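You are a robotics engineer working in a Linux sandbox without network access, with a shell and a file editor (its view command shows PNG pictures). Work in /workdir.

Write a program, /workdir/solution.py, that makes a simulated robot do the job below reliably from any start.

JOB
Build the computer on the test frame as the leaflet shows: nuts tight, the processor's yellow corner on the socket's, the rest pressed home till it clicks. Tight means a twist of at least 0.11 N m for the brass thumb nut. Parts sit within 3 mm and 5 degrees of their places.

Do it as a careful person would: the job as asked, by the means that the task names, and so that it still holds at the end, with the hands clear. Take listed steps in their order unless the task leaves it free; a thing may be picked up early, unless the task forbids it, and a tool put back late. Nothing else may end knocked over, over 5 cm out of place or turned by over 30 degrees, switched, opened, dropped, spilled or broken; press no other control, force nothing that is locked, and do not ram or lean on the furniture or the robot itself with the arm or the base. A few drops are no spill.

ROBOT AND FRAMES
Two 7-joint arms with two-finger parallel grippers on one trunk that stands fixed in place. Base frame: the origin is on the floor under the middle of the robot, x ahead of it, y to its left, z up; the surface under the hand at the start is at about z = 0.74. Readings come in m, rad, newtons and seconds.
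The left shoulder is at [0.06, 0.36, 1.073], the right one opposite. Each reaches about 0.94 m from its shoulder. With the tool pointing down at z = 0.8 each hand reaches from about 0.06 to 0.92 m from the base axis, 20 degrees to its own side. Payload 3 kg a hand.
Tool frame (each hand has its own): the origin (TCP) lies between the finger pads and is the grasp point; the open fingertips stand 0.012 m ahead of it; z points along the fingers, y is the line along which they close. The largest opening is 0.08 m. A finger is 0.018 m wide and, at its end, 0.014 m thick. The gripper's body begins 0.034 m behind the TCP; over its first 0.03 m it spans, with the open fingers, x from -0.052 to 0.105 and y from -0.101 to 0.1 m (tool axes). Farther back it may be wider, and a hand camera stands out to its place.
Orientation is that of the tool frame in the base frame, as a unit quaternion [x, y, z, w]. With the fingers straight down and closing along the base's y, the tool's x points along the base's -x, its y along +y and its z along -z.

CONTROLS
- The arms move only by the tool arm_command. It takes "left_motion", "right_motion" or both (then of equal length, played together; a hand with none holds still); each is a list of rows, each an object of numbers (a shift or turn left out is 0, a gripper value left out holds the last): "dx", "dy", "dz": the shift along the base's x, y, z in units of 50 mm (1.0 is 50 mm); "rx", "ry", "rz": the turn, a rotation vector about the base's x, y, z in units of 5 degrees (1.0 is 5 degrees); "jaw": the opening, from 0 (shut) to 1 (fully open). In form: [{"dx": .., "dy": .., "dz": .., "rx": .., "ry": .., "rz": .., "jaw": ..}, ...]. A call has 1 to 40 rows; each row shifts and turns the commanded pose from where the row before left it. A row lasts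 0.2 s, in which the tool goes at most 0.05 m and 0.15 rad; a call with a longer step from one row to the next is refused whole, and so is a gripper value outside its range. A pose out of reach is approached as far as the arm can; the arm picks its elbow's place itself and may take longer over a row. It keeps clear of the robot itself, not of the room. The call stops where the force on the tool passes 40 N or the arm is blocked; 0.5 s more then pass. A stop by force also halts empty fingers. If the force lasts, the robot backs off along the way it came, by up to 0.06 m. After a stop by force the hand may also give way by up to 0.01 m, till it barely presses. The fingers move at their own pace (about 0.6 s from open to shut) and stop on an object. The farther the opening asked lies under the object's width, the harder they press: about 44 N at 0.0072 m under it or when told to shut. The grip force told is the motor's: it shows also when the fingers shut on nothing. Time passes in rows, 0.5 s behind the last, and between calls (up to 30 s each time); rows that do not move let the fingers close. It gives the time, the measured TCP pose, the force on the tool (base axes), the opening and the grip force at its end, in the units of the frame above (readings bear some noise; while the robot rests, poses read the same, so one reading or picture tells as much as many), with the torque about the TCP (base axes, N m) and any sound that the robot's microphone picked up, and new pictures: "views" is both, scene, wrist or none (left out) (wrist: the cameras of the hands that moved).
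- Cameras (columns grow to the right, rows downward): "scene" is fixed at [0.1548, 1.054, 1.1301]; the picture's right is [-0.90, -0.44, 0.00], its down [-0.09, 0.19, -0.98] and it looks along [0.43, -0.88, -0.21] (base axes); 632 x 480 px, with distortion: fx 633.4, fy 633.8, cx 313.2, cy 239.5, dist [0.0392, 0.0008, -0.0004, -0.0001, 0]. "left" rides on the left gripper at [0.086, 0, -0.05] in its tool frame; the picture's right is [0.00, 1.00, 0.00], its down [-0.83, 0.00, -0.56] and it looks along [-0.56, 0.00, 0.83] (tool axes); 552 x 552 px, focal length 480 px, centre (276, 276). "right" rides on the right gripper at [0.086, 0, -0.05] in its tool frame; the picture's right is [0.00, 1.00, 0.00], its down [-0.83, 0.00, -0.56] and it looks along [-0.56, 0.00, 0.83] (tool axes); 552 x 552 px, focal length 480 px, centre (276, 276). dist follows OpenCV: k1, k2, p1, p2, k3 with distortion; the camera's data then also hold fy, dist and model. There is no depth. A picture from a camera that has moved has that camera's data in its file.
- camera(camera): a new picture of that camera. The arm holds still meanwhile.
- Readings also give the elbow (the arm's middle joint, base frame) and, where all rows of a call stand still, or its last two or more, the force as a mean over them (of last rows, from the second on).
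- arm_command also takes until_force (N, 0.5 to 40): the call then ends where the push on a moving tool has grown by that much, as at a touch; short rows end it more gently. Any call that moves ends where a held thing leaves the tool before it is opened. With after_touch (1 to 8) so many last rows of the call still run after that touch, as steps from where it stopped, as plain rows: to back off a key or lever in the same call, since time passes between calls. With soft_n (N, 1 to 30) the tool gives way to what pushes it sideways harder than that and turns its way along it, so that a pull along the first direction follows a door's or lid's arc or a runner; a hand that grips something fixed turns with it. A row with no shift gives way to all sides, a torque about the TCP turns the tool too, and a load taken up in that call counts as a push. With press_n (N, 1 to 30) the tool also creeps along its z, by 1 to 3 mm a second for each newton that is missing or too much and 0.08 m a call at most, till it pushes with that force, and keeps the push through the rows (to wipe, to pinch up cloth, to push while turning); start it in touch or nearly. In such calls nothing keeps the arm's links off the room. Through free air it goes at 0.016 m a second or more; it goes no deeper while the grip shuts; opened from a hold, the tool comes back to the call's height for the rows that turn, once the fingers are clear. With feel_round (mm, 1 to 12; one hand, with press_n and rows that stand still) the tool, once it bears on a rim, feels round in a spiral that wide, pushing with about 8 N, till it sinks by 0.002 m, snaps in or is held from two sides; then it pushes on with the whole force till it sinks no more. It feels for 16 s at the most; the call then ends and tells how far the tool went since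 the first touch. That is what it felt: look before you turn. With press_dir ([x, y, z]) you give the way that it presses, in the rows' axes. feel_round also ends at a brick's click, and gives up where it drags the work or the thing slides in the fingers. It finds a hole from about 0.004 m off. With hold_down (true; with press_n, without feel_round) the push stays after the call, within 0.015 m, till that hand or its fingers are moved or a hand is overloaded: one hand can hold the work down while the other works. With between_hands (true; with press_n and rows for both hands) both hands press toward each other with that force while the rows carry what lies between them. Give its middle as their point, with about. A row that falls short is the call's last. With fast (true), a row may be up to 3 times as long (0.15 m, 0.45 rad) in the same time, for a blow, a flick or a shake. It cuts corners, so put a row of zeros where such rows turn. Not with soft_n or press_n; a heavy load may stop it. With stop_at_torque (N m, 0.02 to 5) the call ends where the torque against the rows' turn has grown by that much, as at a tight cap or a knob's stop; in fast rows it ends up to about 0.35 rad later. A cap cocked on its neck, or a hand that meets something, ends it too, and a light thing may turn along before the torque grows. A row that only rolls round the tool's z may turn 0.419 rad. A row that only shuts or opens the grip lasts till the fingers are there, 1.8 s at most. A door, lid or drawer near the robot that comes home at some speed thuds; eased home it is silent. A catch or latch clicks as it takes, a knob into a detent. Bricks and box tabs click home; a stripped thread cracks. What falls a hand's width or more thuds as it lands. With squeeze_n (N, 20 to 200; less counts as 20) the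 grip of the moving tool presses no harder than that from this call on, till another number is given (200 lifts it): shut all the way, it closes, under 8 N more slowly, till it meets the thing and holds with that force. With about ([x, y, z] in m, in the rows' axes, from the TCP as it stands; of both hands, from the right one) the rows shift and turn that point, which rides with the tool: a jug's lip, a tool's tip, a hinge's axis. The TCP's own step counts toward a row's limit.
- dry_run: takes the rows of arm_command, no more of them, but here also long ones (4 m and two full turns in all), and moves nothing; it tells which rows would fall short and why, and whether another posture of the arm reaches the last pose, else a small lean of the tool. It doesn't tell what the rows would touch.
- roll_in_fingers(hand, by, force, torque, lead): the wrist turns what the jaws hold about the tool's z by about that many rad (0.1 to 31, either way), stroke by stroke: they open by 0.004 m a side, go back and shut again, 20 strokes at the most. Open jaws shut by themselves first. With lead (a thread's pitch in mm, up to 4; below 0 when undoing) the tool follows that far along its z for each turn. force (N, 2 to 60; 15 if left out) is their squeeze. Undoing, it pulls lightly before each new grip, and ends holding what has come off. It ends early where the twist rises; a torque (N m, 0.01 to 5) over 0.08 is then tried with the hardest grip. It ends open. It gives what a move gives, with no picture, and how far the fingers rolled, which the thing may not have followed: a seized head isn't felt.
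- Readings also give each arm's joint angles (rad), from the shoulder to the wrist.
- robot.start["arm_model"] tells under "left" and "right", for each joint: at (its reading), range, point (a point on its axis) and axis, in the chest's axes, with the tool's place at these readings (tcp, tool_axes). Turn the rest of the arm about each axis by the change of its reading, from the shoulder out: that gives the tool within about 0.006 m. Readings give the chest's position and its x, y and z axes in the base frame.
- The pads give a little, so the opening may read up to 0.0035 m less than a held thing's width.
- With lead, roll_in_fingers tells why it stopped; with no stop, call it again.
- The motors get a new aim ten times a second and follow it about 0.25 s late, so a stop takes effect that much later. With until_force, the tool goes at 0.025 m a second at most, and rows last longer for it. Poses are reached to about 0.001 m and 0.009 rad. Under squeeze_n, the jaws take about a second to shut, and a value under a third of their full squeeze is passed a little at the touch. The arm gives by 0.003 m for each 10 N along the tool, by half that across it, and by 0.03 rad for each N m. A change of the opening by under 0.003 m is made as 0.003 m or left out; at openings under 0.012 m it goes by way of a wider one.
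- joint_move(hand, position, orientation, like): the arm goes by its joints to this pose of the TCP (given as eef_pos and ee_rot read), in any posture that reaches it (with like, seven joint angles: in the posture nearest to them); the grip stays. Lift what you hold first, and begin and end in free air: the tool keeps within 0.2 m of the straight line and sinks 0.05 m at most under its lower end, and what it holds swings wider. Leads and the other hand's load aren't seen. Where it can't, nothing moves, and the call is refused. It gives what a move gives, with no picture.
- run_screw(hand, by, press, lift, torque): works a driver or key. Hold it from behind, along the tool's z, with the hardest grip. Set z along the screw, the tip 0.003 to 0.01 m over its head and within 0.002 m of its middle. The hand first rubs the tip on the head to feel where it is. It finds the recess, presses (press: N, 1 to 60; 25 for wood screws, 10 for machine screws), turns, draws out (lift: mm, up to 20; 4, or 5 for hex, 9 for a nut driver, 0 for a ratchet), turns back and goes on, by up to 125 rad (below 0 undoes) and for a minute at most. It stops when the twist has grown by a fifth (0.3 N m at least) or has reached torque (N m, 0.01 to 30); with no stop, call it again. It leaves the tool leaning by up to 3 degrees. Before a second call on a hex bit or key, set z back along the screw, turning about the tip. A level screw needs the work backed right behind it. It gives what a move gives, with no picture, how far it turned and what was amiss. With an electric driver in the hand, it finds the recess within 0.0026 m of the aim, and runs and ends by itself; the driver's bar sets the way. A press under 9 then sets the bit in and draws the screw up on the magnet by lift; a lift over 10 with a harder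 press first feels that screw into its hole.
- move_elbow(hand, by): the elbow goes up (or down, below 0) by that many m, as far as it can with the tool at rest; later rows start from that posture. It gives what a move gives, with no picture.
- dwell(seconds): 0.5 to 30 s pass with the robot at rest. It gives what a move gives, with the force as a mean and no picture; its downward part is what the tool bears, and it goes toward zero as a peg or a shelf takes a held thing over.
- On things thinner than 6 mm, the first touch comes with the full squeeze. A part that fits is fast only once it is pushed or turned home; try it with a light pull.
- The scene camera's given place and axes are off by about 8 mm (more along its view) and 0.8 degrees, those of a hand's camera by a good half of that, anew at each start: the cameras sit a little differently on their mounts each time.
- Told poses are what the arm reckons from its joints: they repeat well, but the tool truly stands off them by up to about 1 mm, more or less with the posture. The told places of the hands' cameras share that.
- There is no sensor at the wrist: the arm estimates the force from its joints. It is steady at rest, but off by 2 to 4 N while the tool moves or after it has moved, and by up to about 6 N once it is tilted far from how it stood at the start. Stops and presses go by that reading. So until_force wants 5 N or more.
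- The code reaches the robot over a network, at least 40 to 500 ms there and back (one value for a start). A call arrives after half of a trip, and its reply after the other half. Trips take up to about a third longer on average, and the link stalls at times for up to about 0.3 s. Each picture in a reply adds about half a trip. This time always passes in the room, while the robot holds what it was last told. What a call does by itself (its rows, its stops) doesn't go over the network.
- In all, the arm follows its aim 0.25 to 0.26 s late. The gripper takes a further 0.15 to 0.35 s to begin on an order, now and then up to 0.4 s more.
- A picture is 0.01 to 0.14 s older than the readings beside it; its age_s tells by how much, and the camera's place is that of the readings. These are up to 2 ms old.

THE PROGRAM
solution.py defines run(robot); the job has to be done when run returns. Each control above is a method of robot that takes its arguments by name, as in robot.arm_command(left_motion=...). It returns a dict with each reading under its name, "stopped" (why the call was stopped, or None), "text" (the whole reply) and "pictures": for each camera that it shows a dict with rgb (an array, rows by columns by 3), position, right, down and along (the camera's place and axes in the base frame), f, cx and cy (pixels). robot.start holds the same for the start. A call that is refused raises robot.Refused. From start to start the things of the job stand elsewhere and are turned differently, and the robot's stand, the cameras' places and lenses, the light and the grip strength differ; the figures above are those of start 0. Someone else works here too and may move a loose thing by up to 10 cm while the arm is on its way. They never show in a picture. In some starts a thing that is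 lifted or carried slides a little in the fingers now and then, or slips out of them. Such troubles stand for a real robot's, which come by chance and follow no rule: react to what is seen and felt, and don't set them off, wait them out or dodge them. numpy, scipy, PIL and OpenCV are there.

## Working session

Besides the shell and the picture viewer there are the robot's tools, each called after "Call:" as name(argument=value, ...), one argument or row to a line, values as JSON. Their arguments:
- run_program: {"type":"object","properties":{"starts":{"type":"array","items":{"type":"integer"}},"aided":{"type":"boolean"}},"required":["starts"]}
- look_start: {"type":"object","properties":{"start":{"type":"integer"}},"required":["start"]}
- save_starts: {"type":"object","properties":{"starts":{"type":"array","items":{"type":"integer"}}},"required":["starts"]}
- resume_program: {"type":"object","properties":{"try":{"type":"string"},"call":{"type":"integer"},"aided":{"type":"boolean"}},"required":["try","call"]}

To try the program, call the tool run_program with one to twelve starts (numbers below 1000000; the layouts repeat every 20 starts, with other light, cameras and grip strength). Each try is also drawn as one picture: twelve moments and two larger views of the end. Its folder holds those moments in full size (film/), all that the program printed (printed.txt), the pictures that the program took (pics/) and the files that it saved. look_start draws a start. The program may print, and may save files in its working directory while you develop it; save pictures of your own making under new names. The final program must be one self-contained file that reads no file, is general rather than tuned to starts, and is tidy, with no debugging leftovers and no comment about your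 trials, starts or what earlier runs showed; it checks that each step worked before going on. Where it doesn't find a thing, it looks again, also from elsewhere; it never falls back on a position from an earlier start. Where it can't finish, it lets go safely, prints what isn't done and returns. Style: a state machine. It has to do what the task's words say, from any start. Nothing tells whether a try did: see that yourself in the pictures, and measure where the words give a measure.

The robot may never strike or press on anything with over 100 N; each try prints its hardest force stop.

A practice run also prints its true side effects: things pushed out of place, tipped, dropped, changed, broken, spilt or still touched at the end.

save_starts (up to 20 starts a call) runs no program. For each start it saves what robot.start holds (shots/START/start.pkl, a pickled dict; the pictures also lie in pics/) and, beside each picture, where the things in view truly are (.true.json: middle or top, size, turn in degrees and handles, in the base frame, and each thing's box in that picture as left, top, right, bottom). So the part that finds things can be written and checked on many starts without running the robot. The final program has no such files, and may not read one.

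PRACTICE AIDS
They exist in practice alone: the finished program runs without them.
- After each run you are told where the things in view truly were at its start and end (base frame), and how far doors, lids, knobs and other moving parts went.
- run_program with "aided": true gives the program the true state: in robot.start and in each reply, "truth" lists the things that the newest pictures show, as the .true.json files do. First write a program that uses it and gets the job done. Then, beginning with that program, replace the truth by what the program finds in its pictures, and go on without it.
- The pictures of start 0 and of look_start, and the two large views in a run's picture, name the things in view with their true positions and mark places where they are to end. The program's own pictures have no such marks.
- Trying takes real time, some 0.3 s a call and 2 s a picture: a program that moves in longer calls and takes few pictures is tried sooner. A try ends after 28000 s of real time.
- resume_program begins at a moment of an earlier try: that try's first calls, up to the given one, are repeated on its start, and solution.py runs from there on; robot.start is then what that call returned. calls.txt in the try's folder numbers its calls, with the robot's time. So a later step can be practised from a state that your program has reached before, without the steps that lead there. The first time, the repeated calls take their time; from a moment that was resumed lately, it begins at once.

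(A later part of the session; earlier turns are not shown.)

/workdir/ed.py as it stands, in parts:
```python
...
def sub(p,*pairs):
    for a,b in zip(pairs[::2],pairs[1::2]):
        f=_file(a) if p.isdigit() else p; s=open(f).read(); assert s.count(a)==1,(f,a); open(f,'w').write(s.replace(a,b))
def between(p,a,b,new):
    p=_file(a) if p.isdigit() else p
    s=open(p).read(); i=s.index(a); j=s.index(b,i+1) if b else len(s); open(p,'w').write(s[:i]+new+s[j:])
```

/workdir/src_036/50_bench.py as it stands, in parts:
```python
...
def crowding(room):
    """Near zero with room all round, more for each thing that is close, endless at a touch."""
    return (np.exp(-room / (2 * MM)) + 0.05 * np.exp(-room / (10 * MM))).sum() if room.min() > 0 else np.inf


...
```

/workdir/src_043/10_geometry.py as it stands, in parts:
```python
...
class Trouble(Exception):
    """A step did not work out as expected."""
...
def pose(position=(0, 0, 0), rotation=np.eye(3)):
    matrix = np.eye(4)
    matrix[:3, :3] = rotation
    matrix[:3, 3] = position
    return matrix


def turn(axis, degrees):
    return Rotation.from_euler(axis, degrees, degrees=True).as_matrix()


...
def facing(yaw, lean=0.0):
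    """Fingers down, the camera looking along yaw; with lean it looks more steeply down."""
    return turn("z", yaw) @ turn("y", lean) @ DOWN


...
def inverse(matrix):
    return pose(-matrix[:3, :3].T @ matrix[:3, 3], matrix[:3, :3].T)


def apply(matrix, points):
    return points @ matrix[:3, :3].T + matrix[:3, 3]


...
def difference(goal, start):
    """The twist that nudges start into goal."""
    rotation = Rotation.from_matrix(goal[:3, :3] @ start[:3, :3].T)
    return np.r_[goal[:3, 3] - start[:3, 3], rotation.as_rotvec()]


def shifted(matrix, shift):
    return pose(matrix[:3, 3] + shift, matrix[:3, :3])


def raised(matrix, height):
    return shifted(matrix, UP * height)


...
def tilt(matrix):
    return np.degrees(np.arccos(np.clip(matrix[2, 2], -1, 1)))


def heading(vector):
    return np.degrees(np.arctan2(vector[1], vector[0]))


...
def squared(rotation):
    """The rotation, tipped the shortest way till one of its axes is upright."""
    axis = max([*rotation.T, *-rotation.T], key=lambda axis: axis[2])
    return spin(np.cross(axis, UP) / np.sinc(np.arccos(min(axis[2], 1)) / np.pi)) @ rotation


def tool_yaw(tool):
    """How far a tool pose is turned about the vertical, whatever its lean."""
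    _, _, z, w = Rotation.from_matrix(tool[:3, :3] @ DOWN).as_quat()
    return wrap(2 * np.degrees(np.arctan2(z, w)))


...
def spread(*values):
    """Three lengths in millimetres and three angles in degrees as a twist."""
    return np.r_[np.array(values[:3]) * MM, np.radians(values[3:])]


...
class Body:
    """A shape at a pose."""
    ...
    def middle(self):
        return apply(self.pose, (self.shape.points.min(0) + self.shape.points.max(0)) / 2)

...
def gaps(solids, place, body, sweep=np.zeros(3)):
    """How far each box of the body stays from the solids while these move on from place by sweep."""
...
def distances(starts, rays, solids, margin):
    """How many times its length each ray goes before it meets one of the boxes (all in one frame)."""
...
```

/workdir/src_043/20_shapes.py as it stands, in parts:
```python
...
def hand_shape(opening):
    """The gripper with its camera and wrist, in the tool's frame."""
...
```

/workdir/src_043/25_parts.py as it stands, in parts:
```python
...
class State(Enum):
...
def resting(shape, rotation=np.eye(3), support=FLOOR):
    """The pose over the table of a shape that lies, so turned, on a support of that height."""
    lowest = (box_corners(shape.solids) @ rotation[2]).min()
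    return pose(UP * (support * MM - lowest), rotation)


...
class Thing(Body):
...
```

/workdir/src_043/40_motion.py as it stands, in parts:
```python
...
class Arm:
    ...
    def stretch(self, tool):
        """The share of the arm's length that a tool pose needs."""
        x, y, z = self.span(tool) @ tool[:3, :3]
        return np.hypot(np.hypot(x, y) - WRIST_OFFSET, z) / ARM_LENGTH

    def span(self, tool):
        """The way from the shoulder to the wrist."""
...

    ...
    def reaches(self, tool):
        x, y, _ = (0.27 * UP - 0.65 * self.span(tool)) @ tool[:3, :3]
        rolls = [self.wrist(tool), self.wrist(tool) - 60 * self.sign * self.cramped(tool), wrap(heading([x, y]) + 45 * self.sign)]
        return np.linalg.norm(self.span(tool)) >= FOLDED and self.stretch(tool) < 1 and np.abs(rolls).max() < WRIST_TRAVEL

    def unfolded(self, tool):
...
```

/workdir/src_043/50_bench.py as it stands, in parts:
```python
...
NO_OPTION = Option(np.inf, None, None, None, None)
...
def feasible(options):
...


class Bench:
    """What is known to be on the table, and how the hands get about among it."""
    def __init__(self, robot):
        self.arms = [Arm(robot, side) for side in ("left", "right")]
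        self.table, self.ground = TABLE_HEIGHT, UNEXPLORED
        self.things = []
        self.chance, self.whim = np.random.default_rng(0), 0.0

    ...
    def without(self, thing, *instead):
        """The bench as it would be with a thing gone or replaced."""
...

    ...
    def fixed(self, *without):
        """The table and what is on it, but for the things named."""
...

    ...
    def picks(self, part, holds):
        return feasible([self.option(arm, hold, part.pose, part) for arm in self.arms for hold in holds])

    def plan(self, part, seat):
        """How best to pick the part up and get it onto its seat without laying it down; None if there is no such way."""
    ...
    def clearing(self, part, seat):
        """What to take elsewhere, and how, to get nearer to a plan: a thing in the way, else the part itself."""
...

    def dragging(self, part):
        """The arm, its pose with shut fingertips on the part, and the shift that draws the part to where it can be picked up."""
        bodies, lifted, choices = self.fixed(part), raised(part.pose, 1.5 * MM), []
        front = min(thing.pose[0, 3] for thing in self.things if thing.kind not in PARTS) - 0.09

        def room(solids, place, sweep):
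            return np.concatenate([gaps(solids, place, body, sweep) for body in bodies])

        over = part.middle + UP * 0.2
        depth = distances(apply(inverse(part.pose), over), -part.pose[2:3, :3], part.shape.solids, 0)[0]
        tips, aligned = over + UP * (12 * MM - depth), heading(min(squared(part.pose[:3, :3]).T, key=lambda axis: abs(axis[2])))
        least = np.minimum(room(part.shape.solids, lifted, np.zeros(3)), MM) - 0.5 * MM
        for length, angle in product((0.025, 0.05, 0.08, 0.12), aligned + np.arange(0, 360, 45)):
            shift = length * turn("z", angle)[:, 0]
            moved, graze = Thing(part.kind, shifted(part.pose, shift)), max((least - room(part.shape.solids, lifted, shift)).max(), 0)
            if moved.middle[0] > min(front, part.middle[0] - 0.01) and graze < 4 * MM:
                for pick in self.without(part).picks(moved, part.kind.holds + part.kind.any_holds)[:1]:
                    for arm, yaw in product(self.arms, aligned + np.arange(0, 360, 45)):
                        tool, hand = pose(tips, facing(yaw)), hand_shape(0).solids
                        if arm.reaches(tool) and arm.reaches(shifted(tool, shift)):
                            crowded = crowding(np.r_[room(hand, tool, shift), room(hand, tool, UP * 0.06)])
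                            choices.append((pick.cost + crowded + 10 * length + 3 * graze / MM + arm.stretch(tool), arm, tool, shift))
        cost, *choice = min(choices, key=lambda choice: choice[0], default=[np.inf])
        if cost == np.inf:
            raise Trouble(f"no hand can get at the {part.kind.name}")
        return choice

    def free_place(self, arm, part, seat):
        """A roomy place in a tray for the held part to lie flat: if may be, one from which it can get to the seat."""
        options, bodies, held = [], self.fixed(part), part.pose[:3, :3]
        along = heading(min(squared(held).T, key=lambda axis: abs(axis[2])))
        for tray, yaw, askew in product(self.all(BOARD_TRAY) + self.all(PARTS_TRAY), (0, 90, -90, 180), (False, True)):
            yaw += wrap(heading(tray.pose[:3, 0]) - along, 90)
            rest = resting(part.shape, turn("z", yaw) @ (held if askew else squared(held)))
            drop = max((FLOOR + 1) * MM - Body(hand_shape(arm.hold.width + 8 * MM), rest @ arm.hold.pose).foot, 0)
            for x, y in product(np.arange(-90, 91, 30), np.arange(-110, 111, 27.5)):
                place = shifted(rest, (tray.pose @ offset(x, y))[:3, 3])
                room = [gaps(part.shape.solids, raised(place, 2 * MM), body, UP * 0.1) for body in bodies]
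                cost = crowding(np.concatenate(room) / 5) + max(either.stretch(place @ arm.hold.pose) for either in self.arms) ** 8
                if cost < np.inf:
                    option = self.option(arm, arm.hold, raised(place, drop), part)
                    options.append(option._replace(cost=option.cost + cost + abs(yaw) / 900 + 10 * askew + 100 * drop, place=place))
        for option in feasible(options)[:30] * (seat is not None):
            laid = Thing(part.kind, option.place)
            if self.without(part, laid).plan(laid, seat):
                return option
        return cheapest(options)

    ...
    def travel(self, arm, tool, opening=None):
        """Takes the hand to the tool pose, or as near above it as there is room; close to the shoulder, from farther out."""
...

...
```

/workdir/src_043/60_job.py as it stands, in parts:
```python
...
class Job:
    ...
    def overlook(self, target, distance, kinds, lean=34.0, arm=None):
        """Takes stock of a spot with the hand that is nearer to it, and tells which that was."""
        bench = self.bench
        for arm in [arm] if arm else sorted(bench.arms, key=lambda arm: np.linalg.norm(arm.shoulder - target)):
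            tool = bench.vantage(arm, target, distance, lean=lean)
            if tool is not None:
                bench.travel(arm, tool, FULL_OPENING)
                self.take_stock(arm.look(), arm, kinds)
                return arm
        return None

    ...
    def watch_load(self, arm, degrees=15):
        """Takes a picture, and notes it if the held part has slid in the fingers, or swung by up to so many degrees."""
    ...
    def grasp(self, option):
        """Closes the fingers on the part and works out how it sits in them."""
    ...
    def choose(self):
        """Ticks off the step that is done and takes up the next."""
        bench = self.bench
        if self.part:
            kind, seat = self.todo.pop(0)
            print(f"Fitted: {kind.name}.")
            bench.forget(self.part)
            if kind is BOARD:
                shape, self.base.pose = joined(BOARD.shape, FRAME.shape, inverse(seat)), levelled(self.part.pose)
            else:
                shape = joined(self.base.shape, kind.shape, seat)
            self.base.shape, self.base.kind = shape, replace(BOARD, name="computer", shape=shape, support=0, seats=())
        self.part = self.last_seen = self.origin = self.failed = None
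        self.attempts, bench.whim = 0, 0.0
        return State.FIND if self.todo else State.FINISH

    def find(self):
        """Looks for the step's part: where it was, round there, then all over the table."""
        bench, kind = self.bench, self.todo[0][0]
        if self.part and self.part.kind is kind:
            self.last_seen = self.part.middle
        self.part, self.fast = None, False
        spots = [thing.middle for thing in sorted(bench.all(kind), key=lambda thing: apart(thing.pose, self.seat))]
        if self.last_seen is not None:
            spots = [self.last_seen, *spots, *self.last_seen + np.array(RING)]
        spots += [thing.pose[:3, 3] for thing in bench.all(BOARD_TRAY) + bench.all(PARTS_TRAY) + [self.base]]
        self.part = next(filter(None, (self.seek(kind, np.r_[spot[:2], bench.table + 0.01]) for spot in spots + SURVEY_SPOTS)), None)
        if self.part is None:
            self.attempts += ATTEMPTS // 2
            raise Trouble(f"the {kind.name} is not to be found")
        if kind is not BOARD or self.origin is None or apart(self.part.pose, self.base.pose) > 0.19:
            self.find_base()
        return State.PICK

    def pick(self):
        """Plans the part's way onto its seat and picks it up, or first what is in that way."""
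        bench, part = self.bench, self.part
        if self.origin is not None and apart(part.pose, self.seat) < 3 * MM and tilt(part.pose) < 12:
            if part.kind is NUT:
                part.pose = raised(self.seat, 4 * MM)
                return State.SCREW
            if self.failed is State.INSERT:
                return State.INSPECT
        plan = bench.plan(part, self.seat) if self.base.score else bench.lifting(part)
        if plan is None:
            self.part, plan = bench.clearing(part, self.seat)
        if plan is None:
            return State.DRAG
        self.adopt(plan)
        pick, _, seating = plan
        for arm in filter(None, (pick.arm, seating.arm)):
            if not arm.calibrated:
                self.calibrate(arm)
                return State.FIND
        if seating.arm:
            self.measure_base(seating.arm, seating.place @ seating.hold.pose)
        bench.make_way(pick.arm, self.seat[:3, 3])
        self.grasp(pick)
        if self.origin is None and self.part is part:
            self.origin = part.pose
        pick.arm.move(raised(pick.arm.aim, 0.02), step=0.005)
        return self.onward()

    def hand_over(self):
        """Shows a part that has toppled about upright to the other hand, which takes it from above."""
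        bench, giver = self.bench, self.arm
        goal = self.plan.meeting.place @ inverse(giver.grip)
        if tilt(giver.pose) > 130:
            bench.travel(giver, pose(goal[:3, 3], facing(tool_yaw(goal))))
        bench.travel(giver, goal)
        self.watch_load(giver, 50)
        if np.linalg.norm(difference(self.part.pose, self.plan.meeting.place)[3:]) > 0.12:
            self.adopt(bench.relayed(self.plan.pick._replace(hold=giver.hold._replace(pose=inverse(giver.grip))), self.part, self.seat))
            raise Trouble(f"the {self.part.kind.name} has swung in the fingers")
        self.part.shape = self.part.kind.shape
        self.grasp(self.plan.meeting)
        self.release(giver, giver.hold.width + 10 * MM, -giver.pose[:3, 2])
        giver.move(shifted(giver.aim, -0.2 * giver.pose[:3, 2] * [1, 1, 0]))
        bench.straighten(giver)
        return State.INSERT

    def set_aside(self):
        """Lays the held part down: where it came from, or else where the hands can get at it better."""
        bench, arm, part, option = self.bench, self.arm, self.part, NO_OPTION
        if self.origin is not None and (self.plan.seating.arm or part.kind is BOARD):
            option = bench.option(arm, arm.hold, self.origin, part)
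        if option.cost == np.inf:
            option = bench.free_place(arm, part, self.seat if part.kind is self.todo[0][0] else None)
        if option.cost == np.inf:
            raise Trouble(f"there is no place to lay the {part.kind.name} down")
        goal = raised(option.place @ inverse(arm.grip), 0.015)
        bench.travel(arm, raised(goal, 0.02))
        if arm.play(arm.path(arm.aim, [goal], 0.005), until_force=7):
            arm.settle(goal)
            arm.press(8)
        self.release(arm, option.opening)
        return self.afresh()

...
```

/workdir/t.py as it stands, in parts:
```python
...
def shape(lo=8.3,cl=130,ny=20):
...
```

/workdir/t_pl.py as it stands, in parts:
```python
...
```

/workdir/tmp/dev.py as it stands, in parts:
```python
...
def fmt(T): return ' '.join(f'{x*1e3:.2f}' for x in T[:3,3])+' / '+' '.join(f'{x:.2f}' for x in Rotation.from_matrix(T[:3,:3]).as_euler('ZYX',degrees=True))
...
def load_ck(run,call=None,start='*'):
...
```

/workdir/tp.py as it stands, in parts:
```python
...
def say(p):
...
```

View /workdir/tmp/a.png

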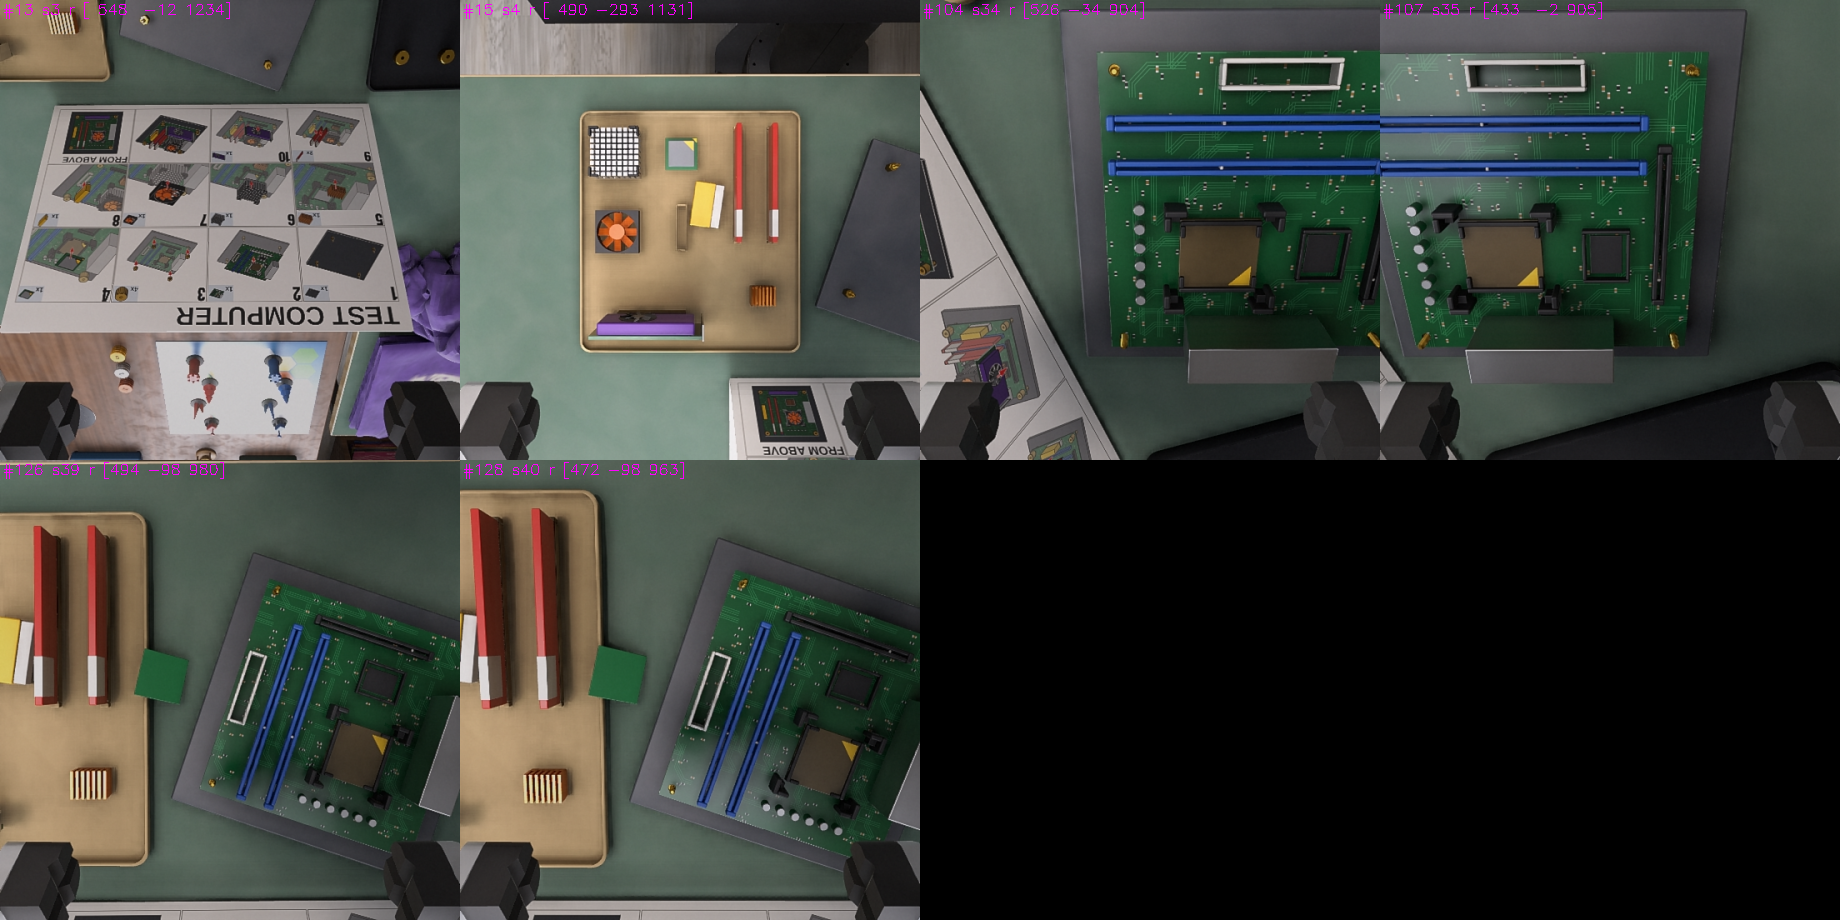

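```bash
cd /workdir; export OMP_NUM_THREADS=1; python3 - <<'E'
from ed import *
sub('40','''        return np.linalg.norm(self.span(tool)) >= FOLDED and self.stretch(tool) < 1 and np.abs(rolls).max() < WRIST_TRAVEL
''','''        clear = np.linalg.norm(self.span(tool)[:2] + [0, 2 * self.shoulder[1]]) > CRAMPED
        return clear and np.linalg.norm(self.span(tool)) >= FOLDED and self.stretch(tool) < 1 and np.abs(rolls).max() < WRIST_TRAVEL
''')
sub('50','''        self.things = []
''','''        self.things, self.misses = [], []
''','''        return feasible([self.option(arm, hold, part.pose, part) for arm in self.arms for hold in holds])
''','''        """The ways to take the part, the best first. One that has failed counts for less, and not at all after a second time."""
        options = []
        for option in feasible([self.option(arm, hold, part.pose, part) for arm in self.arms for hold in holds]):
            ways = [difference(tool, part.pose @ option.hold.pose) for arm, tool in self.misses if arm is option.arm]
            count = sum(np.linalg.norm(way / spread(20, 20, 20, 25, 25, 25)) < 1 for way in ways)
            options += [option._replace(cost=option.cost + count)] * int(count < 2)
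        return feasible(options)
''')
between('50','    def dragging(self, part):','    def free_place(','''    def dragging(self, part):
        """The arm, its pose with shut fingertips on the part, and the shift that draws the part more into the open."""
        bodies, lifted, shifts, choices = self.fixed(part), raised(part.pose, 1.5 * MM), [], []
        front = min(thing.pose[0, 3] for thing in self.things if thing.kind not in PARTS) - 0.14

        def room(solids, place, sweep=np.zeros(3)):
            return np.concatenate([gaps(solids, place, body, sweep) for body in bodies])

        flat = Body(part.shape, resting(part.shape, squared(part.pose[:3, :3]), 0))
        flat = shifted(flat.pose, (part.middle - flat.middle) * [1, 1, 0] + UP * part.foot)
        aligned = heading(min(flat[:3, :3].T, key=lambda axis: abs(axis[2])))
        least = np.minimum(room(part.shape.solids, lifted), MM) - 0.5 * MM
        for length, angle in product((0.016, 0.03, 0.05, 0.08, 0.12), aligned + np.arange(0, 360, 15)):
            shift = length * turn("z", angle)[:, 0]
            graze = max((least - room(part.shape.solids, lifted, shift)).max(), 0)
            if part.middle[0] + shift[0] > min(front, part.middle[0] - 0.01) and graze < 5 * MM:
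                hemmed = np.exp(-room(part.shape.solids, shifted(flat, shift))[1:].clip(0) / (20 * MM)).sum()
                shifts.append((2 * hemmed + 10 * length + graze / MM, shift))
        over = part.middle + UP * 0.2
        tips = over + UP * (12 * MM - distances(apply(inverse(part.pose), over), -part.pose[2:3, :3], part.shape.solids, 0)[0])
        for cost, shift in sorted(shifts, key=lambda choice: choice[0])[:14]:
            picks = self.without(part).picks(Thing(part.kind, shifted(flat, shift)), part.kind.holds + part.kind.any_holds)
            cost += min([pick.cost for pick in picks] + [10]) + 3 * self.whim * self.chance.random()
            for arm, yaw in product(self.arms, aligned + np.arange(0, 360, 45)):
                tool, hand = pose(tips, facing(yaw)), hand_shape(0).solids
                if arm.reaches(tool) and arm.reaches(shifted(tool, shift)):
                    crowded = crowding(np.r_[room(hand, tool, shift), room(hand, tool, UP * 0.06)])
                    choices.append((cost + crowded + 3 * arm.stretch(tool), arm, tool, shift))
        cost, *choice = min(choices, key=lambda choice: choice[0], default=[np.inf])
        if cost == np.inf:
            raise Trouble(f"no hand can get at the {part.kind.name}")
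        return choice

''')
sub('60','''        self.attempts, bench.whim = 0, 0.0
''','''        self.attempts, bench.misses = 0, []
''','''        self.part, self.fast = None, False
''','''        self.part, self.fast, bench.whim = None, False, min(0.2 * self.attempts, 1)
''','''        bench = self.bench
        bench.whim = min(0.2 * self.attempts, 1)
''','''        bench = self.bench
''','''        self.grasp(pick)
''','''        bench.misses.append((pick.arm, pick.place @ pick.hold.pose))
        self.grasp(pick)
        bench.misses.pop()
''','''        self.watch_load(giver, 50)
''','''        self.watch_load(giver, 45 if self.failed is State.HAND_OVER and self.part.radius > 0.03 else 15)
''','''        bench, arm, part, option = self.bench, self.arm, self.part, NO_OPTION
''','''        bench, arm, part, option = self.bench, self.arm, self.part, NO_OPTION
        if tilt(arm.pose) < 130:
            bench.travel(arm, pose(arm.pose[:3, 3], facing(tool_yaw(arm.pose))))
''')
E
cat ed.py; sed -n '/def dragging/,/def free_place/p' src/50_bench.py | tail -8; cat >> dev.py <<'E'
Bench.misses=[]
E
cat > t6.py <<'E'
from t_pl import *
for a in eval(sys.argv[1]):
    j=load_ck(*a); b=j.bench; p=j.part; t=time.time()
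    for it in range(3):
        pl=b.plan(p,j.seat)
        if pl: print(a,'plan',say(pl)); break
        th,pl=b.clearing(p,j.seat)
        if pl: print(a,'lift',th.kind.name,say(pl)); break
        try:
            arm,tool,shift=b.dragging(p); print(a,'drag',arm.side,fmt(tool),np.round(shift*1e3),f'{time.time()-t:.0f}s')
        except Trouble as e: print(a,e,f'{time.time()-t:.0f}s'); break
        flat = Body(p.shape, resting(p.shape, squared(p.pose[:3, :3]), 0)); flat=shifted(flat.pose, (p.middle - flat.middle) * [1, 1, 0] + UP * p.foot+shift)
        p.pose=flat if min(gaps(p.shape.solids,flat,o).min() for o in b.fixed(p))>-.002 else shifted(p.pose,shift)
print([(k.name,round(Body(k.shape,np.eye(4)).radius*1e3)) for k in PARTS])
E
python3 t6.py "[(44,461,307),(44,390,317),(44,421,307),(44,240,314)]" & python3 t6.py "[(41,577,211),(41,564,208),(41,596,204)]"; wait
```

```text
import glob
def _file(a):
    fs=[f for f in sorted(glob.glob('/workdir/src/*.py')) for _ in range(open(f).read().count(a))]
    assert len(fs)==1,(a,fs); return fs[0]
def sub(p,*pairs):
    for a,b in zip(pairs[::2],pairs[1::2]):
        f=_file(a) if p.isdigit() else p; s=open(f).read(); assert s.count(a)==1,(f,a); open(f,'w').write(s.replace(a,b))
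def between(p,a,b,new):
    p=_file(a) if p.isdigit() else p
    s=open(p).read(); i=s.index(a); j=s.index(b,i+1) if b else len(s); open(p,'w').write(s[:i]+new+s[j:])
                    crowded = crowding(np.r_[room(hand, tool, shift), room(hand, tool, UP * 0.06)])
                    choices.append((cost + crowded + 3 * arm.stretch(tool), arm, tool, shift))
        cost, *choice = min(choices, key=lambda choice: choice[0], default=[np.inf])
        if cost == np.inf:
            raise Trouble(f"no hand can get at the {part.kind.name}")
        return choice

    def free_place(self, arm, part, seat):
(41, 577, 211) drag right 462.38 -108.49 758.86 / -140.45 0.00 180.00 [-118.  -20.    0.] 20s
(41, 577, 211) plan r c2.4 rise 0z lean 0 | give take l c0.9 rise -90x lean 0
(41, 564, 208) drag right 373.68 -306.66 758.02 / -88.15 0.00 180.00 [120.   4.   0.] 13s
(41, 564, 208) plan r c2.5 rise 0z lean 0 | give take l c1.1 rise -90x lean 0
(41, 596, 204) drag right 369.99 -282.72 775.64 / -88.97 0.00 180.00 [120.   2.   0.] 13s
(41, 596, 204) lift graphics card r c1.5 rise -20z lean 4
[('mainboard', 77), ('thumb nut', 9), ('processor', 19), ('chipset cooler', 14), ('heat sink', 34), ('fan', 29), ('power module', 24), ('memory module', 49), ('graphics card', 51)]
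(44, 461, 307) drag right 363.39 -147.49 757.67 / -89.47 0.00 180.00 [-44.  25.   0.] 19s
(44, 461, 307) plan r c4.1 rise 0z lean 0 | give take l c0.7 rise -90x lean 0
(44, 390, 317) drag right 450.80 -135.68 764.27 / -77.46 0.00 180.00 [117.  26.   0.] 24s
(44, 390, 317) plan l c4.9 rise 0z lean 0 | give take r c0.6 rise -90x lean 0
(44, 421, 307) drag right 411.25 -148.75 757.81 / -89.78 0.00 180.00 [-77.  20.   0.] 15s
(44, 421, 307) plan r c5.1 rise 0z lean 0 | give take l c0.4 rise -90x lean 0
(44, 240, 314) drag right 376.45 -244.54 762.64 / -88.57 0.00 180.00 [-80.  -2.   0.] 9s
(44, 240, 314) plan r c1.7 rise -90y lean 0 IK!-9.00 jNone
[('mainboard', 77), ('thumb nut', 9), ('processor', 19), ('chipset cooler', 14), ('heat sink', 34), ('fan', 29), ('power module', 24), ('memory module', 49), ('graphics card', 51)]
```

```bash
cd /workdir && ls src && cat src/*.py > solution.py && python3 -m py_compile solution.py && wc -l solution.py && grep -nE "import |open\(|pickle|truth|dev\.|live" solution.py | head -40; python3 -m pyflakes solution.py 2>&1 | head
```

```text
10_geometry.py
20_shapes.py
25_parts.py
30_vision.py
35_detect.py
40_motion.py
50_bench.py
60_job.py
2135 solution.py
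3:import re
4:from collections import namedtuple
5:from contextlib import suppress
6:from copy import copy
7:from dataclasses import dataclass, replace
8:from enum import Enum, IntEnum, auto
9:from functools import cached_property, lru_cache
10:from itertools import chain, islice, product
12:import cv2
13:import numpy as np
14:from scipy.optimize import least_squares
15:from scipy.spatial.transform import Rotation
python3.13: No module named pyflakes
```

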